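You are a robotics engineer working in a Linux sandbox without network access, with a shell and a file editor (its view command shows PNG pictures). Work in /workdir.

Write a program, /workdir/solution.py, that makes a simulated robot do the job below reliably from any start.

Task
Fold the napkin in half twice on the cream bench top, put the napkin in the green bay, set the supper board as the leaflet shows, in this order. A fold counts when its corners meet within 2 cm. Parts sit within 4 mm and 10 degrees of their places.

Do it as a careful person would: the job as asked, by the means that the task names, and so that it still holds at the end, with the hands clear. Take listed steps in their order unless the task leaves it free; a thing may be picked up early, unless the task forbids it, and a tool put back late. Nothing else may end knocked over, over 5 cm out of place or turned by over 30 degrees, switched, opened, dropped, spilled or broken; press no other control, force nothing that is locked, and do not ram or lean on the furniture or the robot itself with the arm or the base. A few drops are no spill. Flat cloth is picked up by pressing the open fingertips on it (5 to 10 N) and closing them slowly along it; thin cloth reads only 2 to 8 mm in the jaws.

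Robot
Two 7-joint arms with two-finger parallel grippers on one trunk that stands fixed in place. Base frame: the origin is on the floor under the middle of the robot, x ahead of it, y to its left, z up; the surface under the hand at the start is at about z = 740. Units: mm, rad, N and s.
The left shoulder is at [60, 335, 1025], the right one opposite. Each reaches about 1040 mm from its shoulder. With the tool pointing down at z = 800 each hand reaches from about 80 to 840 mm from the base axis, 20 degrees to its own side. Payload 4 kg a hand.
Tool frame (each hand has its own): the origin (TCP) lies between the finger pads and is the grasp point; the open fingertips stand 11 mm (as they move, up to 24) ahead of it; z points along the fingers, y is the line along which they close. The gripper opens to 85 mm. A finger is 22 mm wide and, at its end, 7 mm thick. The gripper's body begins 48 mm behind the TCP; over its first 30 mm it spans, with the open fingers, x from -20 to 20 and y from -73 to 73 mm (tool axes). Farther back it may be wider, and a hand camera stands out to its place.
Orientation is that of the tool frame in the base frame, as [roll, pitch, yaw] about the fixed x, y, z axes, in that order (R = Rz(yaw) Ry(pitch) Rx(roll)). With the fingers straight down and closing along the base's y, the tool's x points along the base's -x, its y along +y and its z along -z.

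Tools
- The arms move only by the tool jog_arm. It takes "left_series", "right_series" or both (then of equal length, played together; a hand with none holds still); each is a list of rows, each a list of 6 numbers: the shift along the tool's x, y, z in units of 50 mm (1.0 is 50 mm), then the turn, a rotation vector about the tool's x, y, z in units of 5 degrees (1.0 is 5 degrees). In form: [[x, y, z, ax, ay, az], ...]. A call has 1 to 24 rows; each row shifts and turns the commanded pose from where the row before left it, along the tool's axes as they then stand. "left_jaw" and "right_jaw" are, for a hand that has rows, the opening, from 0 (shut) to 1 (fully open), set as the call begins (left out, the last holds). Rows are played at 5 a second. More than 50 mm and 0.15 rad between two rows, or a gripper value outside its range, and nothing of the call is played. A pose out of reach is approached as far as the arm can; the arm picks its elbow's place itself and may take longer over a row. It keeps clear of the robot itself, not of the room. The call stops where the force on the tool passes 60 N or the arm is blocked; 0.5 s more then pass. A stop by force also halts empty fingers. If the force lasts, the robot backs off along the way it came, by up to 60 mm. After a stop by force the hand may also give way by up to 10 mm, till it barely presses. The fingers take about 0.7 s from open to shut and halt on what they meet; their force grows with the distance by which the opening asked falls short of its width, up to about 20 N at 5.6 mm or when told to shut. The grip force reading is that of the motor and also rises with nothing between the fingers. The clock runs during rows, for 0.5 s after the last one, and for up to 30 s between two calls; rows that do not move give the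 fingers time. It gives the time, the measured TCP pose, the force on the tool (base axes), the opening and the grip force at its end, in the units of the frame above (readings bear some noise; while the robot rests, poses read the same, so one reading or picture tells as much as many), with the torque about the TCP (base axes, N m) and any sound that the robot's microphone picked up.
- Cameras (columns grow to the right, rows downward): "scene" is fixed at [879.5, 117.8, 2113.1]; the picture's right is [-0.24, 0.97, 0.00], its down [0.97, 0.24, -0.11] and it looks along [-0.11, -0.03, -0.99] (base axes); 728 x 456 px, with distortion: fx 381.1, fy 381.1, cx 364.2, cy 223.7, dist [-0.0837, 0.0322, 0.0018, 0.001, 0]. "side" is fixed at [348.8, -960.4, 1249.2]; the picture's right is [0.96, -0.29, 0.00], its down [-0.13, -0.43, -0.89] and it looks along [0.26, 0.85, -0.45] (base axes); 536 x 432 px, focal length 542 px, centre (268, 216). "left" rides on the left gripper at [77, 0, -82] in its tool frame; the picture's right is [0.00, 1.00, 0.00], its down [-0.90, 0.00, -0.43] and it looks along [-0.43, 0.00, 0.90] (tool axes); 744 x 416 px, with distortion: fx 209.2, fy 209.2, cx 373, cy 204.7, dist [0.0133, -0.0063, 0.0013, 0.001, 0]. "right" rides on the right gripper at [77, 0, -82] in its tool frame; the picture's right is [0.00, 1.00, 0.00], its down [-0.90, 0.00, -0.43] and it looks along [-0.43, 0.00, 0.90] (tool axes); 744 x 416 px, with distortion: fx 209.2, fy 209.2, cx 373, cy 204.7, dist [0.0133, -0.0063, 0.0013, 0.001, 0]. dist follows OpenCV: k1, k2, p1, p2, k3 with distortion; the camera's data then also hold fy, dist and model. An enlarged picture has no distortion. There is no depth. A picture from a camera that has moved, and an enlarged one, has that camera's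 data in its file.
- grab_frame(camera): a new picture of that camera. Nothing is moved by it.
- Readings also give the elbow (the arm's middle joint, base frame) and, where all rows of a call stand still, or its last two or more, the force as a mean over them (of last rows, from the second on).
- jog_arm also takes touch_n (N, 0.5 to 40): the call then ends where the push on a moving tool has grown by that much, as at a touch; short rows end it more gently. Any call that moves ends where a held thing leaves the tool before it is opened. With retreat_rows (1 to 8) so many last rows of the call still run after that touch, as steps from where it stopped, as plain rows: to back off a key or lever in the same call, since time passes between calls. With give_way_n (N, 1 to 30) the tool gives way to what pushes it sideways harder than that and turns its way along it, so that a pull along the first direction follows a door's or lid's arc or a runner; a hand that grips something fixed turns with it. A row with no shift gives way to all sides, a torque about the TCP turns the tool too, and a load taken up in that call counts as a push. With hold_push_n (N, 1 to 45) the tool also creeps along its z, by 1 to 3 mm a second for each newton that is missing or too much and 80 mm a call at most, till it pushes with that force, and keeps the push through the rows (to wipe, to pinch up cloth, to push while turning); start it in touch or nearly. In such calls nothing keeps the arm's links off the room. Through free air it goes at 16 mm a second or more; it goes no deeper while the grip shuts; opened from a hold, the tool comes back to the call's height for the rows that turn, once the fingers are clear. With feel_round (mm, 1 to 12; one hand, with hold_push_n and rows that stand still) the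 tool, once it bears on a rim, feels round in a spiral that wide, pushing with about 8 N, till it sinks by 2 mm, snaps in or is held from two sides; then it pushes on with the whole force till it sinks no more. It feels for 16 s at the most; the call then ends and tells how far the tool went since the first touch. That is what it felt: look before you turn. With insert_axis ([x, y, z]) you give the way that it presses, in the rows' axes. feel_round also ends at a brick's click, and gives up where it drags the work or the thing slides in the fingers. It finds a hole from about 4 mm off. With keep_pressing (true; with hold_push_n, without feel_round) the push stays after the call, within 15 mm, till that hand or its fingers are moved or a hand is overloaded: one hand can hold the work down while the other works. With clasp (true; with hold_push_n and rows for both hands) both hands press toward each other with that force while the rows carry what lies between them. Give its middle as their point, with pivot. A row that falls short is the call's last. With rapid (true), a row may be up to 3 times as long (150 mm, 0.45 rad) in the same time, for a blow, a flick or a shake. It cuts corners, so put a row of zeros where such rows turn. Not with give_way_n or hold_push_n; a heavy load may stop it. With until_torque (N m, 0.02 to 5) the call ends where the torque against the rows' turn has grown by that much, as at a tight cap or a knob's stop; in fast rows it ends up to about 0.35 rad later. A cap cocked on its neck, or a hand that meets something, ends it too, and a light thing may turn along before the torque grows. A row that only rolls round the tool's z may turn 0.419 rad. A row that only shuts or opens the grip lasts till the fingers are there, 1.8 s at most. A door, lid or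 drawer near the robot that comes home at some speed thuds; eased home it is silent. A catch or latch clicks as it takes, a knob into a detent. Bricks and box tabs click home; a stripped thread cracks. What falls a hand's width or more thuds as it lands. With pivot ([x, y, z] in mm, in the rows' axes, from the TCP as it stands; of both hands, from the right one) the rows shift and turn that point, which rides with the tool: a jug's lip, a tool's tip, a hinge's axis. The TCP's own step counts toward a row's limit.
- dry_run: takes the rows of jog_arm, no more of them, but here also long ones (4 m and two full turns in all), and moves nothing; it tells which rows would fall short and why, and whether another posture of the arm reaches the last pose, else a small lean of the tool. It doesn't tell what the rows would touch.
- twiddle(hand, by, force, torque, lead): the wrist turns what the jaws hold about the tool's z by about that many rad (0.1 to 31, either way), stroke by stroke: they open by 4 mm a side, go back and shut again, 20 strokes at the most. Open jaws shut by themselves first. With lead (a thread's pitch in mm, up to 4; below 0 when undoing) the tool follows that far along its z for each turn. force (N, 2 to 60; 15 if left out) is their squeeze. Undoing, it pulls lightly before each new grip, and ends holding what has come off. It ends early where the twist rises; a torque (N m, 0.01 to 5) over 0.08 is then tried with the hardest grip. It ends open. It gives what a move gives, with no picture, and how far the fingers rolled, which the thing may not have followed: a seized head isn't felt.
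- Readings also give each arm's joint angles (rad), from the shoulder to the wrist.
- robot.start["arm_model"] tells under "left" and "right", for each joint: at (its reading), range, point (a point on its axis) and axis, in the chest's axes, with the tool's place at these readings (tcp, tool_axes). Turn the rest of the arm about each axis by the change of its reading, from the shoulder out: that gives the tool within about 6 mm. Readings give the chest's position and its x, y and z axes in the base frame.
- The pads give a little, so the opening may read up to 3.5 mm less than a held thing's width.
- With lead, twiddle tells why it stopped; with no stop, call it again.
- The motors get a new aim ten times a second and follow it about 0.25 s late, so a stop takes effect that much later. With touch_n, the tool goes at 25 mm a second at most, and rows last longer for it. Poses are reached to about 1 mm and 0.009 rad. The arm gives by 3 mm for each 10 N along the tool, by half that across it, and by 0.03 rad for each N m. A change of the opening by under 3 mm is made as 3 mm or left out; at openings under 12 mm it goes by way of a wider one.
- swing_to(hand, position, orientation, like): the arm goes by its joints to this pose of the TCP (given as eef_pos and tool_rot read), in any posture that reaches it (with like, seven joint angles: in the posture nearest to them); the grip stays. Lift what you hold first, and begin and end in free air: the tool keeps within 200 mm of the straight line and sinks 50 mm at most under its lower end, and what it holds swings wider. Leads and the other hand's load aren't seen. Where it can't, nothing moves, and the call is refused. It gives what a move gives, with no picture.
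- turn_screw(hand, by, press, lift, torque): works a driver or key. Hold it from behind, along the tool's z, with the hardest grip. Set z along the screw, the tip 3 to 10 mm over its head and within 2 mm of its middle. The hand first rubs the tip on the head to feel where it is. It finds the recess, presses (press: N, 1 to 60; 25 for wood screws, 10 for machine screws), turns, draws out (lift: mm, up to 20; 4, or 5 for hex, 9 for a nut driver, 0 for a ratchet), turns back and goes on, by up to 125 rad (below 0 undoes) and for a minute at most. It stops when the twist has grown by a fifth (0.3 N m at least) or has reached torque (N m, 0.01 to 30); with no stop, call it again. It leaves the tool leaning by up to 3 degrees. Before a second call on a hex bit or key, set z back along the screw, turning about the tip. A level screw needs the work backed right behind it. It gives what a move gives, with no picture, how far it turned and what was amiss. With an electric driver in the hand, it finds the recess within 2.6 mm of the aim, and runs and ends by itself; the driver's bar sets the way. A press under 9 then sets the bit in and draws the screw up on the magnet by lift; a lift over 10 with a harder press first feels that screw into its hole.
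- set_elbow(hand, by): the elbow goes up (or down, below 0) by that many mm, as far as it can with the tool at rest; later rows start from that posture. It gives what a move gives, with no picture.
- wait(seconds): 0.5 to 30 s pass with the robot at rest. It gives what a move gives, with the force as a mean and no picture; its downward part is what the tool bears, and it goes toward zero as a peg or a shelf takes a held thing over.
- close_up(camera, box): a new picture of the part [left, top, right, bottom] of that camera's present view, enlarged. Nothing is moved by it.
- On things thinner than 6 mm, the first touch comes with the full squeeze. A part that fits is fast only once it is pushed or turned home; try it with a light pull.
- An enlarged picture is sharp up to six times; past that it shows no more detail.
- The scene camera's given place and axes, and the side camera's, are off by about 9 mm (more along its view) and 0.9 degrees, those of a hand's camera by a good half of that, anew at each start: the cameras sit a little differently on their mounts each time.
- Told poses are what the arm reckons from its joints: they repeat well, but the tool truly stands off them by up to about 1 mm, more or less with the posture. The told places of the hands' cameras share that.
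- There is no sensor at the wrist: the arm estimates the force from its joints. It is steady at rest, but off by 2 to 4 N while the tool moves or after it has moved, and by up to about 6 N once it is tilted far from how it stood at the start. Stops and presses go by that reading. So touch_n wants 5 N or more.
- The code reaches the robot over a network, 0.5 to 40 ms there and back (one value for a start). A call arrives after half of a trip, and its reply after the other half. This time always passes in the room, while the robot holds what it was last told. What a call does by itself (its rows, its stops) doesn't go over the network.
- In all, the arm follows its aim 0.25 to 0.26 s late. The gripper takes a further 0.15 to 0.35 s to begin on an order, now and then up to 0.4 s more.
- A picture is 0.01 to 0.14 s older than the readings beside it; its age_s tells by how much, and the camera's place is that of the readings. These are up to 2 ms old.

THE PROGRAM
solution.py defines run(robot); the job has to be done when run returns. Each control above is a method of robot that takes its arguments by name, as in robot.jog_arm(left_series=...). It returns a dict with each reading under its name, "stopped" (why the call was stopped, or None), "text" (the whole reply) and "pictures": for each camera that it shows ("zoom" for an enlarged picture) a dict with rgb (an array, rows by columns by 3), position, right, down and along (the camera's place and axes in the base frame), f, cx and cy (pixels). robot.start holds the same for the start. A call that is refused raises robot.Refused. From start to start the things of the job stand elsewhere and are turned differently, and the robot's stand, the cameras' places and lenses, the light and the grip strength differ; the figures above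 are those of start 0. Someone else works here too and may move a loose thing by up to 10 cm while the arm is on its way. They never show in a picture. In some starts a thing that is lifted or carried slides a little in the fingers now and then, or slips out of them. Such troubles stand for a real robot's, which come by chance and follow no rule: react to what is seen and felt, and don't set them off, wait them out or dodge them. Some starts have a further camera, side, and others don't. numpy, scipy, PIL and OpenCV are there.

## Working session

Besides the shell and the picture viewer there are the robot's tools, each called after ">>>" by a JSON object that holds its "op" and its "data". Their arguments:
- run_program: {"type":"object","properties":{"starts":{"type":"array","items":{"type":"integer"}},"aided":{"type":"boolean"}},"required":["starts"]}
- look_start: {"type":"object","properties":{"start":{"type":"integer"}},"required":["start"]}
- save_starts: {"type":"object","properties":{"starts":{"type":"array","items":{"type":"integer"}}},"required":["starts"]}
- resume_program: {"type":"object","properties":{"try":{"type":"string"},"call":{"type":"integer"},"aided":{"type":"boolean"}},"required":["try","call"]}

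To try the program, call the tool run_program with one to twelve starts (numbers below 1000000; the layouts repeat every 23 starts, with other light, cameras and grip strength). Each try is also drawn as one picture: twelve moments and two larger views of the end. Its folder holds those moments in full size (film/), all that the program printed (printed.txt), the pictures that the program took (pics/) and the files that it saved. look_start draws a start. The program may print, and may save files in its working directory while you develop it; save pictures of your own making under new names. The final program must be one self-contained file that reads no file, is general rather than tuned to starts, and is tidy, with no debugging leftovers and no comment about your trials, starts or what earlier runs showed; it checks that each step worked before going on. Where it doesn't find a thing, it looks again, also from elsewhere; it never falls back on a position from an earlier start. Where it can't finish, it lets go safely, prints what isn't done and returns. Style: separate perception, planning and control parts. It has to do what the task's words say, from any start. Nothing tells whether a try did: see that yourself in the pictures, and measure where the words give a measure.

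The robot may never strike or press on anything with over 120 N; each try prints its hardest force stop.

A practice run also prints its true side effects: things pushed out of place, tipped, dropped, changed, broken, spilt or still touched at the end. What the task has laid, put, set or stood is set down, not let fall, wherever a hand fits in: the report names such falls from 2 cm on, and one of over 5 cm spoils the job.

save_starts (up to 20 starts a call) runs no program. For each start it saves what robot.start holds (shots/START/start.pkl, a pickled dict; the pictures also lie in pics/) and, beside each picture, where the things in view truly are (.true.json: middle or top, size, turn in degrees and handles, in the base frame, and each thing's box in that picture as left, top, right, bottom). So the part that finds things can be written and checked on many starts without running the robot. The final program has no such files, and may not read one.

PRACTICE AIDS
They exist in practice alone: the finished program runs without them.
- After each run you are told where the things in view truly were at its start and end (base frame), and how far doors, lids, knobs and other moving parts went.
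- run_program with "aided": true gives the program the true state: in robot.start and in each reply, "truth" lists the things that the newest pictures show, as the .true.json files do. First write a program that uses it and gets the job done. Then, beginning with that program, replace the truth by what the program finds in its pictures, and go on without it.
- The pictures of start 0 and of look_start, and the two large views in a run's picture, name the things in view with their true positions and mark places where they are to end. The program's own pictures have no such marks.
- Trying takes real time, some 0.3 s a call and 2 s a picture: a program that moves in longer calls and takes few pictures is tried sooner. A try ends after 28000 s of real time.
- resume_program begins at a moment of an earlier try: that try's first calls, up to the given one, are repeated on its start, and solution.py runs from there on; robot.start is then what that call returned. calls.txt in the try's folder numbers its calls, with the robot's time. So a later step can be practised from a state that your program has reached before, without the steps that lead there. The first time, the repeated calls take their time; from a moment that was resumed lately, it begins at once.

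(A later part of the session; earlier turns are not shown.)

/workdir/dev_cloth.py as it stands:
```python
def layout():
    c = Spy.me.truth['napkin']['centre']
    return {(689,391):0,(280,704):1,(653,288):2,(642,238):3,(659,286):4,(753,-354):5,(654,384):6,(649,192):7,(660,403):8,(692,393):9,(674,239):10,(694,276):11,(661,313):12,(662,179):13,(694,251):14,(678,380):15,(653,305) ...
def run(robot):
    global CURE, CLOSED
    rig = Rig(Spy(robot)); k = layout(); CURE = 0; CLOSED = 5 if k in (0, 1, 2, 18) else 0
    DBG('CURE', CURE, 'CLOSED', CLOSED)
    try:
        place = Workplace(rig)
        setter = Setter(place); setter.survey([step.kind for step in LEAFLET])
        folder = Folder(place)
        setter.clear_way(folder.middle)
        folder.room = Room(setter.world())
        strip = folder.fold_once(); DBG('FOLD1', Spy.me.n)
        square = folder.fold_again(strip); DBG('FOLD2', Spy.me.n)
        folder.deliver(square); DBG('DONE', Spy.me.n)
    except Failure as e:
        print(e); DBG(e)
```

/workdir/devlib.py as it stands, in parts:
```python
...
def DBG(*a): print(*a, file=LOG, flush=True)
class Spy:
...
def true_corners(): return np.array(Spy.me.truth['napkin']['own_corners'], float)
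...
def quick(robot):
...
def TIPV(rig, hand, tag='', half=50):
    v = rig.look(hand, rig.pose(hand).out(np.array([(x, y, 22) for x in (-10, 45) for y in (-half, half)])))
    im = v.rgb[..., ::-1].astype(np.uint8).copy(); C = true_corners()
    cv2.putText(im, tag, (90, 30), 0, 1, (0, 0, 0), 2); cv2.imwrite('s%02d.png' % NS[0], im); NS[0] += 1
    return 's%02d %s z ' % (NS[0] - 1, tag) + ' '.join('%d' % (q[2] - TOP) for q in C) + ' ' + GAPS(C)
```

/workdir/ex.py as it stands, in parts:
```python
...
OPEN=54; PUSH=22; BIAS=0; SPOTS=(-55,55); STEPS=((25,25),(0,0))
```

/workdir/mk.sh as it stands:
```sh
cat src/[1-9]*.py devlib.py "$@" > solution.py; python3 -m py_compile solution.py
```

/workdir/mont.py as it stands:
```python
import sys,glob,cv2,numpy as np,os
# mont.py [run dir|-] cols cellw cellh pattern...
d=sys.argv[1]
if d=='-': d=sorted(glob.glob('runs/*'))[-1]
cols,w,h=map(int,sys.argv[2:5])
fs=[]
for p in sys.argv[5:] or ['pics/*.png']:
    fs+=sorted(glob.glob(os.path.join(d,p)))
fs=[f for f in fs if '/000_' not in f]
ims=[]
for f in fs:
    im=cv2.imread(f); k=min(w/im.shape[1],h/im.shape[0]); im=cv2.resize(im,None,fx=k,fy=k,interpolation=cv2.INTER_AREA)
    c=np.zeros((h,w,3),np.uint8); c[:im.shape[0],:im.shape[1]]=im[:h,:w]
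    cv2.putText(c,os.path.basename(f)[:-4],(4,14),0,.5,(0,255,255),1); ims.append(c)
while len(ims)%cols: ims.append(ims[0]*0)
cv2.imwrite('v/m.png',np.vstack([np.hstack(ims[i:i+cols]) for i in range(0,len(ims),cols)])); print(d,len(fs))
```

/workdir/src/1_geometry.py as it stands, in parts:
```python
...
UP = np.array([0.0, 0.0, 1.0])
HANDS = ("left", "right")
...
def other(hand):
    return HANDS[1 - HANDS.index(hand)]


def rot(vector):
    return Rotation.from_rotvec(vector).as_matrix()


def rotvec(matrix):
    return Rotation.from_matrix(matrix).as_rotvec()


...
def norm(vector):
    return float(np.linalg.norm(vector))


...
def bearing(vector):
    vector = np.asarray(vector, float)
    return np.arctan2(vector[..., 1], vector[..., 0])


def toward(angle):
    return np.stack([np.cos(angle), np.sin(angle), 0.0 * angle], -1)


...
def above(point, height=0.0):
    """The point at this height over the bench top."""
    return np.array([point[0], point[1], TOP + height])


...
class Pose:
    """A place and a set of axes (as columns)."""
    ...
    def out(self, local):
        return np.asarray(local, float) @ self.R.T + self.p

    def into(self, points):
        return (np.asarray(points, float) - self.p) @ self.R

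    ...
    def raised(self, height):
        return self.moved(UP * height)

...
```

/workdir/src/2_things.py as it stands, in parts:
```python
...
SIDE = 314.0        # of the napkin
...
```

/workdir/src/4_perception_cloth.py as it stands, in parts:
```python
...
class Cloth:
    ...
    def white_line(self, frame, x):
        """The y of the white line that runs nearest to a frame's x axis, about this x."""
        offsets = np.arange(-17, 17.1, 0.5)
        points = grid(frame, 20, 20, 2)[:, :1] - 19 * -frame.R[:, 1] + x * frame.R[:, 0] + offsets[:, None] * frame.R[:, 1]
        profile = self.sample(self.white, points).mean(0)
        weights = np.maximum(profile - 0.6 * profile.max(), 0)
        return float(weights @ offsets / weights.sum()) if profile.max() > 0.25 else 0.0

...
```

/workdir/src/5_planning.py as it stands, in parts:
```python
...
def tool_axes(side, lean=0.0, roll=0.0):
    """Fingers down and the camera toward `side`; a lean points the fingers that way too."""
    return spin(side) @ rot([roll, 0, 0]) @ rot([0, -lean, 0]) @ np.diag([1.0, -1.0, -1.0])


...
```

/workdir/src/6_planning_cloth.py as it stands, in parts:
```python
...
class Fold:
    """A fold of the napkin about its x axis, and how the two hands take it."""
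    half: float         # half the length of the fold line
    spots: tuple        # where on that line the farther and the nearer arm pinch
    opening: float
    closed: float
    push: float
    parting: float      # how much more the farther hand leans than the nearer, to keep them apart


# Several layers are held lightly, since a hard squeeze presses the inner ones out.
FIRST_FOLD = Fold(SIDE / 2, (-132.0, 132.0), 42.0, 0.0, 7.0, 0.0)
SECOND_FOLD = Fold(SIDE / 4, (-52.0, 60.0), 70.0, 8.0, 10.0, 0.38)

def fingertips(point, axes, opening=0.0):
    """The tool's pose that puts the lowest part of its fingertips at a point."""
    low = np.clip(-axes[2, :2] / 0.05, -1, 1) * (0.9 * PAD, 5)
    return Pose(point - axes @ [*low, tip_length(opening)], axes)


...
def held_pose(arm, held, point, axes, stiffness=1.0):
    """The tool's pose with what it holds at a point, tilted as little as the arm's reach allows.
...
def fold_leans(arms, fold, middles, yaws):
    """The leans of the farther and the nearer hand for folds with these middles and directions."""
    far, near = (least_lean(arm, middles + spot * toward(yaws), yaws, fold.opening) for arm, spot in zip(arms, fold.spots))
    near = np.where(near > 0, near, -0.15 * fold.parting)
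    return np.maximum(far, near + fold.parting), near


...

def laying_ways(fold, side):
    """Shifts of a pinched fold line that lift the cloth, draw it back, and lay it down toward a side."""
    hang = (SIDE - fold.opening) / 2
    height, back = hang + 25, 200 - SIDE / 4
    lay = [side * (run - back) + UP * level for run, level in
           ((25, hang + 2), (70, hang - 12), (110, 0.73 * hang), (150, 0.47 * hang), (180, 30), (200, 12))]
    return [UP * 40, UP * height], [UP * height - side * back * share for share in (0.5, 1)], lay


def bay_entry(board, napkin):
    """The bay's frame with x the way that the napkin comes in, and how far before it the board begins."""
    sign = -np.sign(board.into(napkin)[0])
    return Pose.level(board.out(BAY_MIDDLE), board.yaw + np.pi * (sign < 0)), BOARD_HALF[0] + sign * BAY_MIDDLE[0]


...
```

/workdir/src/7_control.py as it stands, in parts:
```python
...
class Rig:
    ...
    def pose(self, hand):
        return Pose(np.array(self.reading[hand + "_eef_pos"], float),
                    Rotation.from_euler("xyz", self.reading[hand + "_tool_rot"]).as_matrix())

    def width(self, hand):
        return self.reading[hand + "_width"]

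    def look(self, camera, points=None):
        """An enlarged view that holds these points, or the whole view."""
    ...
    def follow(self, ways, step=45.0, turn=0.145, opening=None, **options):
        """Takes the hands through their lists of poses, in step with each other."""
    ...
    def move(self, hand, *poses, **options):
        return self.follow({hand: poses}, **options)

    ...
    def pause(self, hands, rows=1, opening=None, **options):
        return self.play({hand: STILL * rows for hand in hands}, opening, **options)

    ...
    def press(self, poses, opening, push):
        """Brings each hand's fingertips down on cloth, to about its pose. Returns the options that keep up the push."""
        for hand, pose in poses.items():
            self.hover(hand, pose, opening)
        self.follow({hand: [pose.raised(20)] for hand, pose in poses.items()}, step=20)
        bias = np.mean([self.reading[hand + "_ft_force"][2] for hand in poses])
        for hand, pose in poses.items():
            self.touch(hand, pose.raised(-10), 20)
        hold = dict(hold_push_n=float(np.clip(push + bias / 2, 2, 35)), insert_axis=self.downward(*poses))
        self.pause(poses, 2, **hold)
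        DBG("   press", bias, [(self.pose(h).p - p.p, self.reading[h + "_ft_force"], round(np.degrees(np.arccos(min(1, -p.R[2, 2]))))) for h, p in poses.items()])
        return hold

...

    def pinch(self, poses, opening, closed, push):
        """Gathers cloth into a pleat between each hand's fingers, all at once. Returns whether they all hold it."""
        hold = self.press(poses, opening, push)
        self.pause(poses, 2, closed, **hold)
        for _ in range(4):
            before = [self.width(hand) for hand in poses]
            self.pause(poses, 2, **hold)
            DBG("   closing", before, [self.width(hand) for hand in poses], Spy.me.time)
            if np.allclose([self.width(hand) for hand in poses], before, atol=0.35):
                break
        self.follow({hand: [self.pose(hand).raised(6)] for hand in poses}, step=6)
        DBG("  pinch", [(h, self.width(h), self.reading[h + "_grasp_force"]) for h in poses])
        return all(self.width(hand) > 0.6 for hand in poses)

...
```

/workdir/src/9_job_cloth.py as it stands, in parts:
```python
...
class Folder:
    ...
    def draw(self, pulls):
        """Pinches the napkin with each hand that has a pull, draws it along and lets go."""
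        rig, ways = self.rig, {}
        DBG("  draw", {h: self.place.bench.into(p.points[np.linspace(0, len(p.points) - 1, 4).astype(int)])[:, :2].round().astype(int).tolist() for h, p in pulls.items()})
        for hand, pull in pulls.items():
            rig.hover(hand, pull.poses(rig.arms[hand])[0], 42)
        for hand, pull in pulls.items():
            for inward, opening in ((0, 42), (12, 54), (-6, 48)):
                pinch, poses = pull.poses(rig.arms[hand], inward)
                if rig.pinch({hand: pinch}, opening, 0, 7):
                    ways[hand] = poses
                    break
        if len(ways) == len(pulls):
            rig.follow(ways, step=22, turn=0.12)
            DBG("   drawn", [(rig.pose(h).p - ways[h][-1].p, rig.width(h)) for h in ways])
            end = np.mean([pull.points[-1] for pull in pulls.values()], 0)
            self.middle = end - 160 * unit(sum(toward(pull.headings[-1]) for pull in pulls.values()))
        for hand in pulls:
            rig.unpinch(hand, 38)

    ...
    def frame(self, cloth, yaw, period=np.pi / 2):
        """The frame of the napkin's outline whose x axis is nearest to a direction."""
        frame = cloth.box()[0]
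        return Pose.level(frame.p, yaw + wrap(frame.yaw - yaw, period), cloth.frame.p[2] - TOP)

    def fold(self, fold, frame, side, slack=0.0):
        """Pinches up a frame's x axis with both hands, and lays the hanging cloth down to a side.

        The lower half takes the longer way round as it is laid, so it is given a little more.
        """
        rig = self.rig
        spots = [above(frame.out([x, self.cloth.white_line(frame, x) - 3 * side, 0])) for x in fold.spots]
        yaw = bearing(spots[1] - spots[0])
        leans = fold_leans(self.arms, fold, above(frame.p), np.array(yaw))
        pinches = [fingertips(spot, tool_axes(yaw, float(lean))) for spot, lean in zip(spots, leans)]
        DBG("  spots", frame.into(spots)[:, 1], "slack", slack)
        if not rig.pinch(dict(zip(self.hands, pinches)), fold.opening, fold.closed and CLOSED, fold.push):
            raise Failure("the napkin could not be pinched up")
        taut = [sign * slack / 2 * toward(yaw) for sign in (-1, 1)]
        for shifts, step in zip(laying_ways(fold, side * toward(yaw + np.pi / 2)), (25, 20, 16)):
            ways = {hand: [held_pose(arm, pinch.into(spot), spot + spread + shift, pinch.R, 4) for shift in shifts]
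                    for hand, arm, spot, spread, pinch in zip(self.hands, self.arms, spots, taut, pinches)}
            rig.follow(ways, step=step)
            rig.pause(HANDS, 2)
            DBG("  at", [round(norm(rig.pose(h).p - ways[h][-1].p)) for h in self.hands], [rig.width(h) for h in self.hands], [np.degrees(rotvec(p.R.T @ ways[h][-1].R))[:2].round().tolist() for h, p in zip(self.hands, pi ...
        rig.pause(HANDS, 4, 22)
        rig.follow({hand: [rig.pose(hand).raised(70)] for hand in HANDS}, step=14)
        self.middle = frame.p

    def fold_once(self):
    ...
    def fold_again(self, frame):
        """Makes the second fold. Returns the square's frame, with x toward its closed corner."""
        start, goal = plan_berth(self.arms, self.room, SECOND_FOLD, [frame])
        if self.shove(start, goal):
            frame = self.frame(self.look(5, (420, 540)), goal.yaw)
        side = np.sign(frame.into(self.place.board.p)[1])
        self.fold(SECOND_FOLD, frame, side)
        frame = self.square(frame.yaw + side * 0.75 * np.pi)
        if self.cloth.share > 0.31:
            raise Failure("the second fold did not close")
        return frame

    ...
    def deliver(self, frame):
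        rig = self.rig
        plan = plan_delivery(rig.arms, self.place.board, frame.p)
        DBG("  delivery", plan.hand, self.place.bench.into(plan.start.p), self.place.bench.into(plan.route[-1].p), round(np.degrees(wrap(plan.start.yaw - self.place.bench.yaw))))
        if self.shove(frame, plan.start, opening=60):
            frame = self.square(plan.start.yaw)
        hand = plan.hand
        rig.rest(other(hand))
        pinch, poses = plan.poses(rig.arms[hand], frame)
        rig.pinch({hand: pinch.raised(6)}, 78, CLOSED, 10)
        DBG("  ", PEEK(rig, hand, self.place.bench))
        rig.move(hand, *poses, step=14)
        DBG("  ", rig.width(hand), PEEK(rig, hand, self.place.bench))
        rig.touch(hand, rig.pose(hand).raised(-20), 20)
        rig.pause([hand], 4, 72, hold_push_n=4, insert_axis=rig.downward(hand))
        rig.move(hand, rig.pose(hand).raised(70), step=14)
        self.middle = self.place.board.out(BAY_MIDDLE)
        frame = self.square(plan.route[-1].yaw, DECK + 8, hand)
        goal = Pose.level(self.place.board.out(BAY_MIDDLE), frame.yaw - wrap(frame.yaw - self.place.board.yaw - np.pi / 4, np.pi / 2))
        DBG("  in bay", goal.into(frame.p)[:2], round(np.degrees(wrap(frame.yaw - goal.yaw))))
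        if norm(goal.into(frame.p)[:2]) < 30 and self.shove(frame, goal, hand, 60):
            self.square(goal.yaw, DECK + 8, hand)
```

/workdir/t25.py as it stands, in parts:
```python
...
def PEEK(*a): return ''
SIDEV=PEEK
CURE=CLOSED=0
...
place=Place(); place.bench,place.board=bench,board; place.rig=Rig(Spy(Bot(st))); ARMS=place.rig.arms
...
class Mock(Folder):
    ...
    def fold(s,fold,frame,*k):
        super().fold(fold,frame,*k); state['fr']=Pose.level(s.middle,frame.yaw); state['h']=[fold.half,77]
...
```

View /workdir/v/m.png

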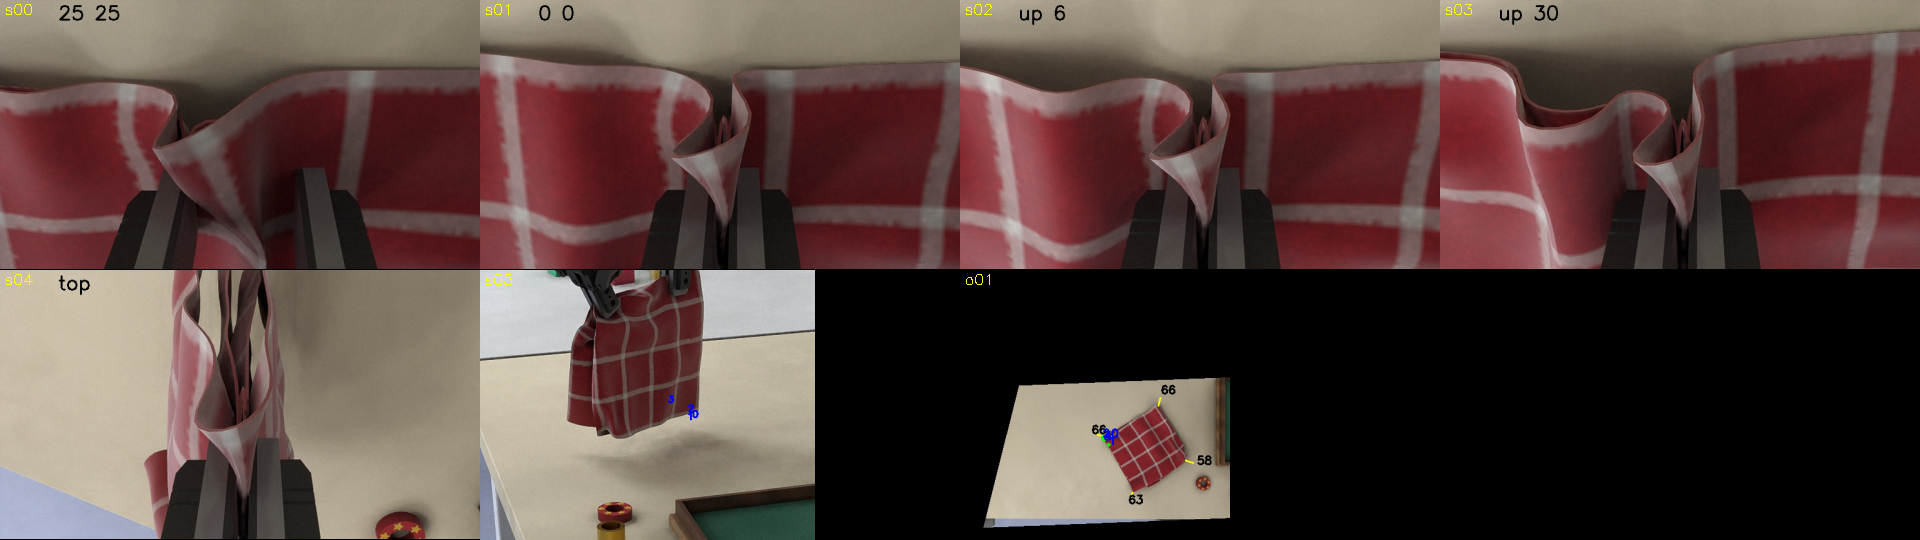

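```bash
cd /workdir
python3 - <<'EOF'
s = open('src/6_planning_cloth.py').read()
a = s.index('def laying_ways'); b = s.index('def bay_entry')
s = s[:a] + '''def laying_ways(fold, side):
    """Moves of a pinched fold line that lift the cloth, draw it back, and lay it down toward a side.

    The fingers end tilted along the cloth, so that its layers are not bent and shifted on each other.
    """
    hang, back = (SIDE - fold.opening) / 2, 260 - SIDE / 4
    stages = ([(back, 40, 0), (back, hang + 25, 0)], [(back / 2, hang + 25, 0), (0, hang + 25, 0)],
              [(25, hang + 2, 0), (70, hang - 12, 0.1), (110, 0.73 * hang, 0.3), (150, 0.5 * hang, 0.5),
               (190, 36, 0.7), (225, 20, 0.7), (260, 14, 0.7)])
    return [[Pose(side * (run - back) + UP * level, rot(tilt * np.cross(UP, side))) for run, level, tilt in stage]
            for stage in stages]


''' + s[b:]
s = s.replace('''    closed: float
    push: float''', '''    push: float''').replace('''# Several layers are held lightly, since a hard squeeze presses the inner ones out.
FIRST_FOLD = Fold(SIDE / 2, (-132.0, 132.0), 42.0, 0.0, 7.0, 0.0)
SECOND_FOLD = Fold(SIDE / 4, (-52.0, 60.0), 70.0, 8.0, 10.0, 0.38)''', '''# Two layers take a firm push, or the lower one stays behind on the bench.
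FIRST_FOLD = Fold(SIDE / 2, (-134.0, 134.0), 42.0, 10.0, 0.0)
SECOND_FOLD = Fold(SIDE / 4, (-55.0, 57.0), 54.0, 22.0, 0.38)''')
open('src/6_planning_cloth.py', 'w').write(s)
s = open('src/7_control.py').read()
s = s.replace('def pinch(self, poses, opening, closed, push):', 'def pinch(self, poses, opening, push):').replace('self.pause(poses, 2, closed, **hold)', 'self.pause(poses, 2, 0, **hold)')
s = s.replace('''        self.pause(poses, 2, **hold)
        DBG("   press"''', '''        self.pause(poses, 2 + int(push / 5), **hold)
        DBG("   press"''').replace('''            DBG("   closing", before, [self.width(hand) for hand in poses], Spy.me.time)
''', '')
s = s.replace('self.follow({hand: [self.pose(hand).raised(6)] for hand in poses}, step=6)', 'self.follow({hand: [self.pose(hand).raised(5 + 0.3 * push)] for hand in poses}, step=6)')
open('src/7_control.py', 'w').write(s)
s = open('src/9_job_cloth.py').read()
s = s.replace('rig.pinch({hand: pinch}, opening, 0, 7)', 'rig.pinch({hand: pinch}, opening, 8)').replace('78, CLOSED, 10)', '78, 10)').replace('fold.opening, fold.closed and CLOSED, fold.push', 'fold.opening, fold.push')
a = s.index('        for shifts, step in zip(laying_ways'); b = s.index('        self.middle = frame.p\n')
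s = s[:a] + '''        DBG("  before", frame.into(true_corners()).round().astype(int).tolist(), side, TIPV(rig, self.hand))
        for moves, step in zip(laying_ways(fold, side * toward(yaw + np.pi / 2)), (25, 20, 16)):
            ways = {hand: [held_pose(arm, pinch.into(spot), spot + spread + move.p, move.R @ pinch.R, 4) for move in moves]
                    for hand, arm, spot, spread, pinch in zip(self.hands, self.arms, spots, taut, pinches)}
            rig.follow(ways, step=step, turn=0.08)
            rig.pause(HANDS, 2)
            DBG("  at", [round(norm(rig.pose(h).p - ways[h][-1].p)) for h in self.hands], [rig.width(h) for h in self.hands], [np.degrees(rotvec(p.R.T @ ways[h][-1].R))[:2].round().tolist() for h, p in zip(self.hands, pinches)], SIDEV(rig, above(frame.p + moves[-1].p, 70 if step > 16 else 20), 240), frame.into(true_corners()).round().astype(int).tolist())
        rig.pause(HANDS, 4, 18)
        clear = {hand: rig.pose(hand) @ Pose(np.array([0, 0, -45.0]), np.eye(3)) for hand in HANDS}
        rig.follow({hand: [pose, pose.raised(50)] for hand, pose in clear.items()}, step=14)
        DBG("  after", SIDEV(rig, above(frame.p, 20), 240), frame.into(true_corners()).round().astype(int).tolist())
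''' + s[b:]
open('src/9_job_cloth.py', 'w').write(s)
EOF
cat > e62.py <<'EOF'
def run(robot):
    rig, f = quick(robot); C = true_corners(); cloth = f.look(5, (420, 540))
    f.fold_again(f.frame(cloth, bearing(C.mean(0) - cloth.middle), np.pi / 2))
EOF
sed -i 's/^SIDEV=PEEK/SIDEV=TIPV=PEEK\ntrue_corners=lambda: np.zeros((4,3))/' t25.py
sh mk.sh dev_cloth.py; python3 t25.py 050_start18 0 5 | tail -22 | cut -c1-120 | grep "at \|rror\|mock\|!!"; sh mk.sh e62.py
```

```text
  at [0, 0] [2.1, 2.1] [[-32.0, 1.0], [-21.0, 2.0]]  [[-260, 638, -740], [-260, 638, -740], [-260, 638, -740], [-260, 63
  at [0, 0] [2.1, 2.1] [[-40.0, 0.0], [-40.0, 0.0]]  [[-260, 638, -740], [-260, 638, -740], [-260, 638, -740], [-260, 63
  at [0, 0] [2.1, 2.1] [[0.0, 0.0], [0.0, 0.0]]  [[-677, 125, -745], [-677, 125, -745], [-677, 125, -745], [-677, 125, -
  at [0, 0] [2.1, 2.1] [[10.0, 1.0], [0.0, 0.0]]  [[-677, 125, -745], [-677, 125, -745], [-677, 125, -745], [-677, 125, 
  at [0, 0] [2.1, 2.1] [[38.0, 0.0], [-1.0, 2.0]]  [[-677, 125, -745], [-677, 125, -745], [-677, 125, -745], [-677, 125,
   !! stretch left 747 [-110.  215.  250.]
mock done 7
```

```bash
cd /workdir && python3 - <<'EOF'
s = open('src/9_job_cloth.py').read()
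s = s.replace("side = np.sign(frame.into(self.place.board.p)[1])", "side = laying_side(self.arms, SECOND_FOLD, frame)")
open('src/9_job_cloth.py', 'w').write(s)
s = open('src/6_planning_cloth.py').read()
s = s.replace('''def laying_ways(fold, side):''', '''def laying_side(arms, fold, frame):
    """To which side of a frame's x axis both arms reach best as they lay a fold down."""
    leans = fold_leans(arms, fold, above(frame.p), np.array(frame.yaw))

    def stretch(side):
        last = laying_ways(fold, side * frame.R[:, 1])[-1][-1]
        return max(arm.stretch(fingertips(frame.out([spot, 0, 0]) + last.p, last.R @ tool_axes(frame.yaw, float(lean))))
                   for arm, spot, lean in zip(arms, fold.spots, leans))

    return min((1, -1), key=stretch)


def laying_ways(fold, side):''')
open('src/6_planning_cloth.py', 'w').write(s)
EOF
sh mk.sh dev_cloth.py; python3 t25.py 050_start18 0 5 | tail -22 | cut -c1-70 | grep "at \|rror\|mock\|!!"; sh mk.sh e62.py
```

```text
  at [0, 0] [2.1, 2.1] [[-32.0, 1.0], [-21.0, 2.0]]  [[-260, 638, -740
  at [0, 0] [2.1, 2.1] [[-40.0, 0.0], [-40.0, 0.0]]  [[-260, 638, -740
  at [0, 0] [2.1, 2.1] [[0.0, 0.0], [0.0, 0.0]]  [[-677, 125, -745], [
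  at [0, 0] [2.1, 2.1] [[0.0, 0.0], [-26.0, 1.0]]  [[-677, 125, -745],
  at [0, 0] [2.1, 2.1] [[-19.0, 3.0], [-40.0, -0.0]]  [[-677, 125, -74
   !! stretch left 747 [-110.  215.  250.]
mock done 7
```

>>> {"op": "resume_program", "data": {"try": "056_start0", "call": 203, "aided": true}}

```text
start 0: the program ran to its end; ended at 417 s after 36 calls; force stops 0; side effects: none; picture: runs/062_start0/film.png
truly, at the start (base frame, mm): napkin middle [689.0, 391.0, 754.0], its own corners [[719.0, 417.0, 740.0], [767.0, 352.0, 741.0], [667.0, 270.0, 744.0], [620.0, 516.0, 741.0]], 35% lying open; cream bench top top [840.0, 130.0, 740.0], turned -90.0 degrees; green bay top [730.0, 60.0, 752.0], turned -90.0 degrees; milk bottle middle [681.0, -400.0, 786.0], turned -165.0 degrees; candle holder middle [556.0, 103.0, 757.0], turned 154.0 degrees; clementine middle [570.0, 15.0, 760.0], turned -110.0 degrees; mince pie middle [563.0, -109.0, 751.0], turned -1.0 degrees; mince pie middle [565.0, -211.0, 751.0], turned -168.0 degrees; candle middle [641.0, -319.0, 766.0], turned 61.0 degrees; candle ring middle [579.0, 197.0, 744.0], turned -71.0 degrees; carrot middle [768.0, -303.0, 749.0], turned 20.0 degrees; candle rest middle [555.0, -290.0, 748.0], turned -90.0 degrees; supper board middle [730.0, -40.0, 753.0], turned -90.0 degrees
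truly, at the end (base frame, mm): napkin middle [627.0, 349.0, 752.0], its own corners [[684.0, 447.0, 741.0], [649.0, 344.0, 744.0], [511.0, 436.0, 742.0], [695.0, 444.0, 749.0]], 32% lying open; cream bench top top [840.0, 130.0, 740.0], turned -90.0 degrees; green bay top [730.0, 60.0, 752.0], turned -90.0 degrees; milk bottle middle [681.0, -400.0, 786.0], turned -165.0 degrees; candle holder middle [556.0, 103.0, 757.0], turned 154.0 degrees; clementine middle [570.0, 15.0, 760.0], turned -110.0 degrees; mince pie middle [563.0, -109.0, 751.0], turned -1.0 degrees; mince pie middle [565.0, -211.0, 751.0], turned -168.0 degrees; candle middle [641.0, -319.0, 766.0], turned 61.0 degrees; candle ring middle [579.0, 197.0, 744.0], turned -71.0 degrees; carrot middle [768.0, -303.0, 749.0], turned 20.0 degrees
```

```bash
cd /workdir; cut -c1-220 runs/062_start0/log.txt; python3 mont.py runs 3 480 320 '062*/s*.png' '062*/o01.png'
```

```text
o00 t362 n8 0.46  box 148 306 | -45,129,4 -49,131,1 -214,396,3 -205,396,8 10:5 32:10
  berth [-191.7  225.2] 32 shift 0 turn 0 [28.6 -3.3] -0.2
  spots [4.5 1.6] slack 0.0
   press -1.1 [(array([10. ,  7.2, -2.5]), [-3.0, 1.6, 16.2], 29), (array([-0.3, -0.3, -3.4]), [-2.7, 1.7, 22.3], 3)]
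  pinch [('right', 88.1, 0.1), ('left', 9.9, 18.8)]
  before [[71, -142, -2], [67, -141, -4], [78, 135, -2], [86, 127, 2]] -1 s00  z 3 1 3 7 10:5 32:12
   STOP 20 row 4 (right hand): the held thing left the tool; the commanded pose is now the meas
  at [124, 115] [1.6, 9.7] [[5.0, 2.0], [0.0, 0.0]] s01  z 3 1 3 5 10:14 32:13 [[81, -133, -2], [69, -141, -4], [78, 135, -2], [87, 125, 0]]
  at [1, 1] [1.6, 9.7] [[28.0, 5.0], [0.0, 0.0]] s02  z 14 4 1 25 20:56 30:30 32:53 [[85, 171, 9], [-10, 75, -1], [34, 189, -4], [80, 199, 20]]
  at [1, 1] [1.6, 9.7] [[35.0, 0.0], [13.0, 3.0]] s03  z 1 5 2 9 30:15 [[78, 59, -4], [-5, -10, 0], [-73, 142, -3], [86, 49, 4]]
  after s04  z 1 4 2 9 30:14 [[79, 58, -4], [-5, -10, -1], [-73, 142, -3], [87, 50, 4]]
o01 t417 n36 0.29  box 184 193 | -156,317,1 -191,214,4 -329,306,2 -145,314,9 30:14
runs 6
```

View /workdir/v/m.png

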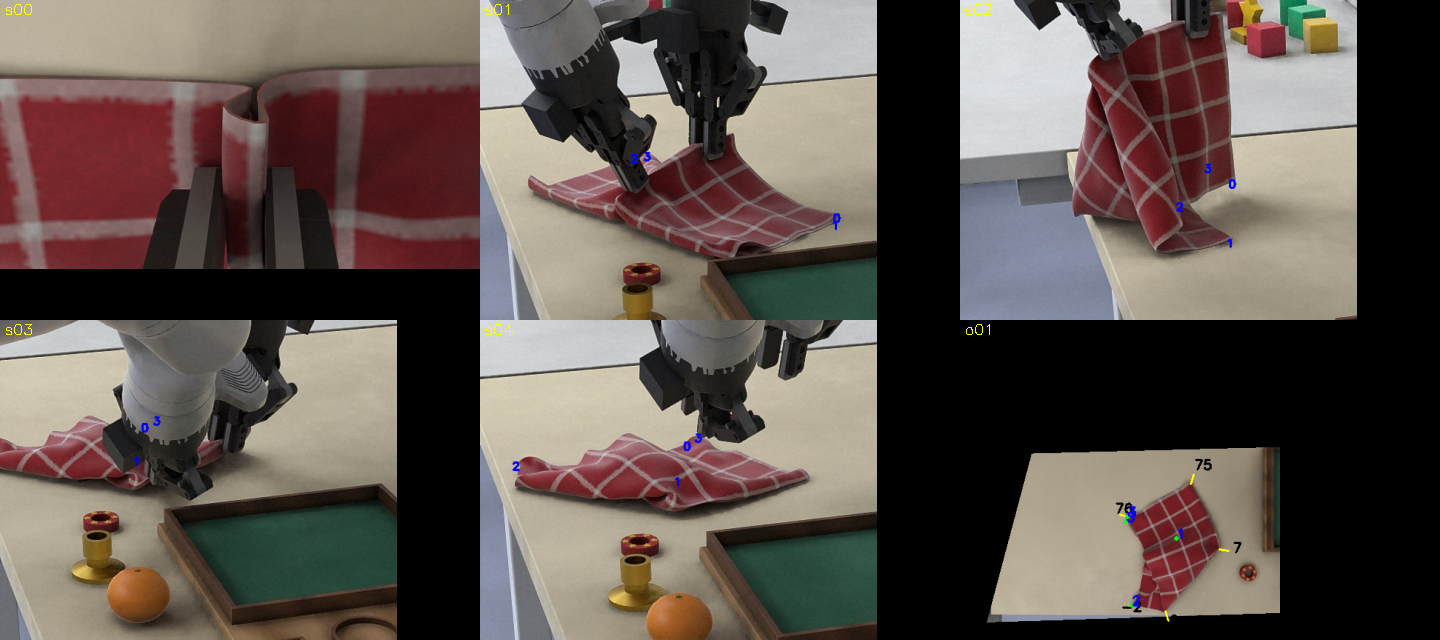

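```bash
cd /workdir && sed -n 212,226p runs/062_start0/calls.txt | tr '\n' ';'; ls runs/062_start0 runs/062_start0/film | head -30 | tr '\n' ' '; grep -h "pinch" runs/05[01]_start*/log.txt | awk '{print int($3+0.5)}' | sort -n | uniq -c | tr '\n' ';'
```

```text
212 369.4 s jog_arm;213 371.4 s jog_arm;214 373.6 s jog_arm;215 374.7 s jog_arm;216 377.0 s jog_arm;217 379.5 s jog_arm;218 382.3 s jog_arm;219 388.0 s jog_arm;220 388.9 s jog_arm;221 389.8 s jog_arm;222 389.8 s close_up;223 391.2 s jog_arm;224 392.2 s jog_arm;225 392.2 s close_up;226 395.4 s jog_arm;runs/062_start0: calls.txt film film.png log.txt o00.png o01.png pics printed.txt s00.png s01.png s02.png s03.png s04.png solution.py  runs/062_start0/film: 00_361s.png 01_361s.png 02_361s.png 03_361s.png 04_361s.png 05_382s.png 06_382s.png 07_403s.png 08_403s.png 09_403s.png 10_417s.png 11_417s.png      15 0;      3 1;    115 2;      7 3;      4 4;      7 5;      6 6;      1 7;      3 8;      2 9;      2 10;
```

```bash
cd /workdir && for d in runs/02[1234]_start*; do echo "== $d"; tail -n 5 $d/printed.txt | cut -c1-200; done 2>/dev/null | head -70
```

```text
== runs/021_start0
half -167,202,129 -160,443,122 -283,501,5 -309,189,2 2.1 2.1
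down -314,227,1 -286,476,2 -284,502,3 -308,188,2 2.1 2.1
1 f -344,247,1 -273,538,1 -289,526,2 -313,211,2 756.0 0.52
  w 10.3
2 r -308,393,1 -293,416,1 -302,412,1 -265,361,7 776.0 0.27
== runs/022_start10
[1.8, -2.3, 5.9] [1.3, 3.5, 2.2]
[1.3, -1.2, 3.2] [1.0, 2.0, 1.1]
1 f -290,143,3 -280,443,4 -273,464,1 -285,146,1 754.0 0.5
  w 2.8
2 r -304,314,11 -267,382,1 -288,336,1 -276,322,1 765.0 0.24
== runs/023_start10
0.55 12 0 12 z 763.4 766.6 t 5.7 w 6.9 6.9 12.7
0.8 10 0 12 z 758.4 765.8 t 5.7 w 5.2 5.2 3.8
0.45 4 -120 12 z 763.7 765.1 t 1.5 w 0.0 0.0 22.7
0.45 10 -120 12 z 763.6 765.0 t 1.5 w 0.0 0.0 22.8
1  -297,205,5 -282,357,5 -281,378,1 -288,182,1 770.0 0.35
== runs/024_start0
gaps [2, 13]
half2 -288,420,1 -310,389,1 -280,254,122 -280,250,106 3.7 38.0
down2 -286,424,1 -310,393,1 -287,385,19 -282,379,3 3.7 38.0
4 f2 -284,430,1 -311,400,1 -296,392,6 -272,401,2 779.0 0.25
spread 40
== runs/024_start10
gaps [13, 16]
half2 -236,313,1 -246,398,2 -287,249,127 -125,348,21 2.8 38.4
down2 -235,313,0 -245,398,2 -248,321,17 -125,347,22 2.8 38.4
4 f2 -234,316,0 -246,399,2 -246,329,16 -124,353,22 776.0 0.22
spread 130
== runs/024_start18
gaps [19, 8]
half2 -292,373,5 -306,362,1 -279,249,115 -281,247,91 3.2 37.2
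down2 -292,374,6 -308,361,1 -284,344,16 -277,324,6 3.2 37.2
4 f2 -286,384,3 -307,365,1 -291,343,2 -272,331,2 787.0 0.21
spread 55
== runs/024_start19
  short [7, 3]
3 f1 -272,159,1 -270,159,4 -294,470,1 -291,472,1 753.0 0.5
gaps [3, 3]
4 f2 -246,175,1 -277,290,14 -271,270,4 -217,383,0 791.0 0.25
spread 211
== runs/024_start2
gaps [42, 252]
half2 -174,412,1 -281,561,1 -210,425,88 -163,565,20 1.9 38.0
down2 -171,414,1 -293,542,1 -183,443,10 -164,565,17 1.9 38.0
4 f2 -171,422,1 -299,546,1 -184,440,14 -176,574,15 774.0 0.26
spread 178
== runs/024_start20
gaps [309, 159]
half2 -36,280,1 -176,325,1 -70,294,18 -104,223,54 2.1 38.1
down2 -35,280,1 -177,323,1 -69,306,13 -13,188,1 2.1 38.1
4 f2 -35,278,1 -177,323,1 -71,306,13 -14,195,2 794.0 0.27
spread 208
== runs/024_start3
0  -178,296,1 -111,255,1 -176,171,1 -327,322,1 792.0 0.36
1  -130,330,1 -225,274,1 -143,480,1 129,453,4 777.0 0.58
2  -205,241,1 -308,163,5 -260,407,1 31,405,1 776.0 0.65
hidden 0.6304893350062736 0.23070890840652447
== runs/024_start9
down -210,331,3 -315,513,1 -261,549,88 -315,480,1 2.5 0.0
3 f1 -210,331,3 -315,513,1 -257,574,1 -315,480,1 776.0 0.3
gaps [110, 210]
4 f2 -207,303,4 -244,511,1 -173,540,1 -213,494,0 782.0 0.34
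spread 239
```

```bash
cd /workdir && cat > e63.py <<'EOF'
def run(robot):
    rig, f = quick(robot); C = true_corners(); cloth = f.look(5, (420, 540))
    frame = f.frame(cloth, bearing(C.mean(0) - cloth.middle), np.pi / 2); fold = replace(SECOND_FOLD, opening=OPEN)
    hand, arm = f.hand, f.arm; side = 1
    line = [above(frame.out([x, cloth.white_line(frame, x), 0])) for x in (-50, 50)]; yaw = bearing(line[1] - line[0])
    spot = (line[0] + line[1]) / 2 + X * toward(yaw); pinch = fingertips(spot, tool_axes(yaw, 0.0)); P = {hand: pinch}
    def W(): return rig.width(hand), rig.reading[hand + '_grasp_force'], rig.reading[hand + '_ft_force'][2], frame.into(true_corners()).round().astype(int).tolist()
    hold = rig.press(P, OPEN, PUSH)
    for a in STEPS:
        rig.pause(P, 2, a, **hold); DBG(TIPV(rig, hand, '%d' % a, 80), W())
    rig.follow({hand: [pinch.raised(30)]}, step=10); DBG(TIPV(rig, hand, 'up', 80), W())
    for moves, step in zip(laying_ways(fold, side * toward(yaw + np.pi / 2)), (25, 20, 16)):
        rig.follow({hand: [held_pose(arm, pinch.into(spot), spot + m.p, m.R @ pinch.R, 4) for m in moves]}, step=step, turn=0.08); rig.pause([hand], 2)
        if step != 20: DBG(SIDEV(rig, above(frame.p + moves[-1].p, 70 if step > 16 else 20), 220), W())
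    rig.pause([hand], 4, 18); clear = rig.pose(hand) @ Pose(np.array([0, 0, -45.0]), np.eye(3)); rig.move(hand, clear, clear.raised(50), step=14)
    DBG(SIDEV(rig, above(frame.p, 20), 220), W()); f.look(8, (340, 480))
EOF
(cat e63.py; echo "OPEN=70; PUSH=14; X=8; STEPS=(40,20,0)") > ex.py; sh mk.sh ex.py
```

```text
(no output)
```

>>> {"op": "resume_program", "data": {"try": "056_start0", "call": 203, "aided": true}}

```text
start 0: the program ran to its end; ended at 402 s after 35 calls; force stops 0; side effects: none; picture: runs/063_start0/film.png
truly, at the start (base frame, mm): napkin middle [689.0, 391.0, 754.0], its own corners [[719.0, 417.0, 740.0], [767.0, 352.0, 741.0], [667.0, 270.0, 744.0], [620.0, 516.0, 741.0]], 35% lying open; cream bench top top [840.0, 130.0, 740.0], turned -90.0 degrees; green bay top [730.0, 60.0, 752.0], turned -90.0 degrees; milk bottle middle [681.0, -400.0, 786.0], turned -165.0 degrees; candle holder middle [556.0, 103.0, 757.0], turned 154.0 degrees; clementine middle [570.0, 15.0, 760.0], turned -110.0 degrees; mince pie middle [563.0, -109.0, 751.0], turned -1.0 degrees; mince pie middle [565.0, -211.0, 751.0], turned -168.0 degrees; candle middle [641.0, -319.0, 766.0], turned 61.0 degrees; candle ring middle [579.0, 197.0, 744.0], turned -71.0 degrees; carrot middle [768.0, -303.0, 749.0], turned 20.0 degrees; candle rest middle [555.0, -290.0, 748.0], turned -90.0 degrees; supper board middle [730.0, -40.0, 753.0], turned -90.0 degrees
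truly, at the end (base frame, mm): napkin middle [636.0, 380.0, 744.0], its own corners [[743.0, 355.0, 745.0], [739.0, 350.0, 743.0], [737.0, 351.0, 742.0], [698.0, 376.0, 741.0]], 26% lying open; cream bench top top [840.0, 130.0, 740.0], turned -90.0 degrees; green bay top [730.0, 60.0, 752.0], turned -90.0 degrees; milk bottle middle [681.0, -400.0, 786.0], turned -165.0 degrees; candle holder middle [556.0, 103.0, 757.0], turned 154.0 degrees; clementine middle [570.0, 15.0, 760.0], turned -110.0 degrees; mince pie middle [563.0, -109.0, 751.0], turned -1.0 degrees; mince pie middle [565.0, -211.0, 751.0], turned -168.0 degrees; candle middle [641.0, -319.0, 766.0], turned 61.0 degrees; candle ring middle [579.0, 197.0, 744.0], turned -71.0 degrees; carrot middle [768.0, -303.0, 749.0], turned 20.0 degrees
```

```bash
cd /workdir; cut -c1-220 runs/063_start0/log.txt; python3 mont.py runs 4 440 300 '063*/s*.png' '063*/o01.png'
```

```text
o00 t362 n8 0.46  box 148 306 | -45,129,4 -49,131,1 -214,396,3 -205,396,8 10:5 32:10
   press -0.9 [(array([ 1.7,  0.4, -7.1]), [-3.8, 0.3, 14.2], 0)]
s00 40 z 4 1 4 8 10:6 32:11 (40.5, 1.6, 12.8, [[78, -145, -1], [77, -140, -4], [74, 138, -1], [83, 133, 3]])
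s01 20 z 4 1 4 8 10:6 32:10 (17.2, 1.9, 14.0, [[80, -134, -1], [78, -129, -4], [75, 132, -1], [82, 126, 3]])
s02 0 z 4 1 4 8 10:4 32:15 (2.8, 7.5, 12.8, [[79, -130, -1], [77, -127, -4], [75, 128, -1], [84, 116, 3]])
s03 up z 4 1 4 7 10:4 32:16 (2.8, 6.8, -0.8, [[79, -123, -1], [78, -121, -4], [75, 123, -1], [83, 109, 2]])
s04  z 15 14 13 27 10:5 20:16 21:13 30:39 31:36 32:26 (2.8, 6.6, -0.2, [[73, -2, 10], [68, 0, 9], [67, 13, 8], [60, 33, 22]])
s05  z 5 3 2 1 10:5 20:7 21:2 30:51 31:49 32:46 (2.8, 6.5, -0.3, [[79, -53, 0], [74, -53, -2], [73, -51, -3], [53, -9, -4]])
s06  z 5 3 2 1 10:7 20:8 21:2 30:50 31:49 32:46 (17.7, 0.0, 0.9, [[80, -51, 0], [74, -53, -2], [73, -51, -3], [53, -9, -4]])
o01 t401 n35 0.23  box 147 153 | -97,225,5 -101,220,3 -103,221,2 -142,246,1 10:7 20:8 21:2 30:50 31:49 32:46
runs 8
```

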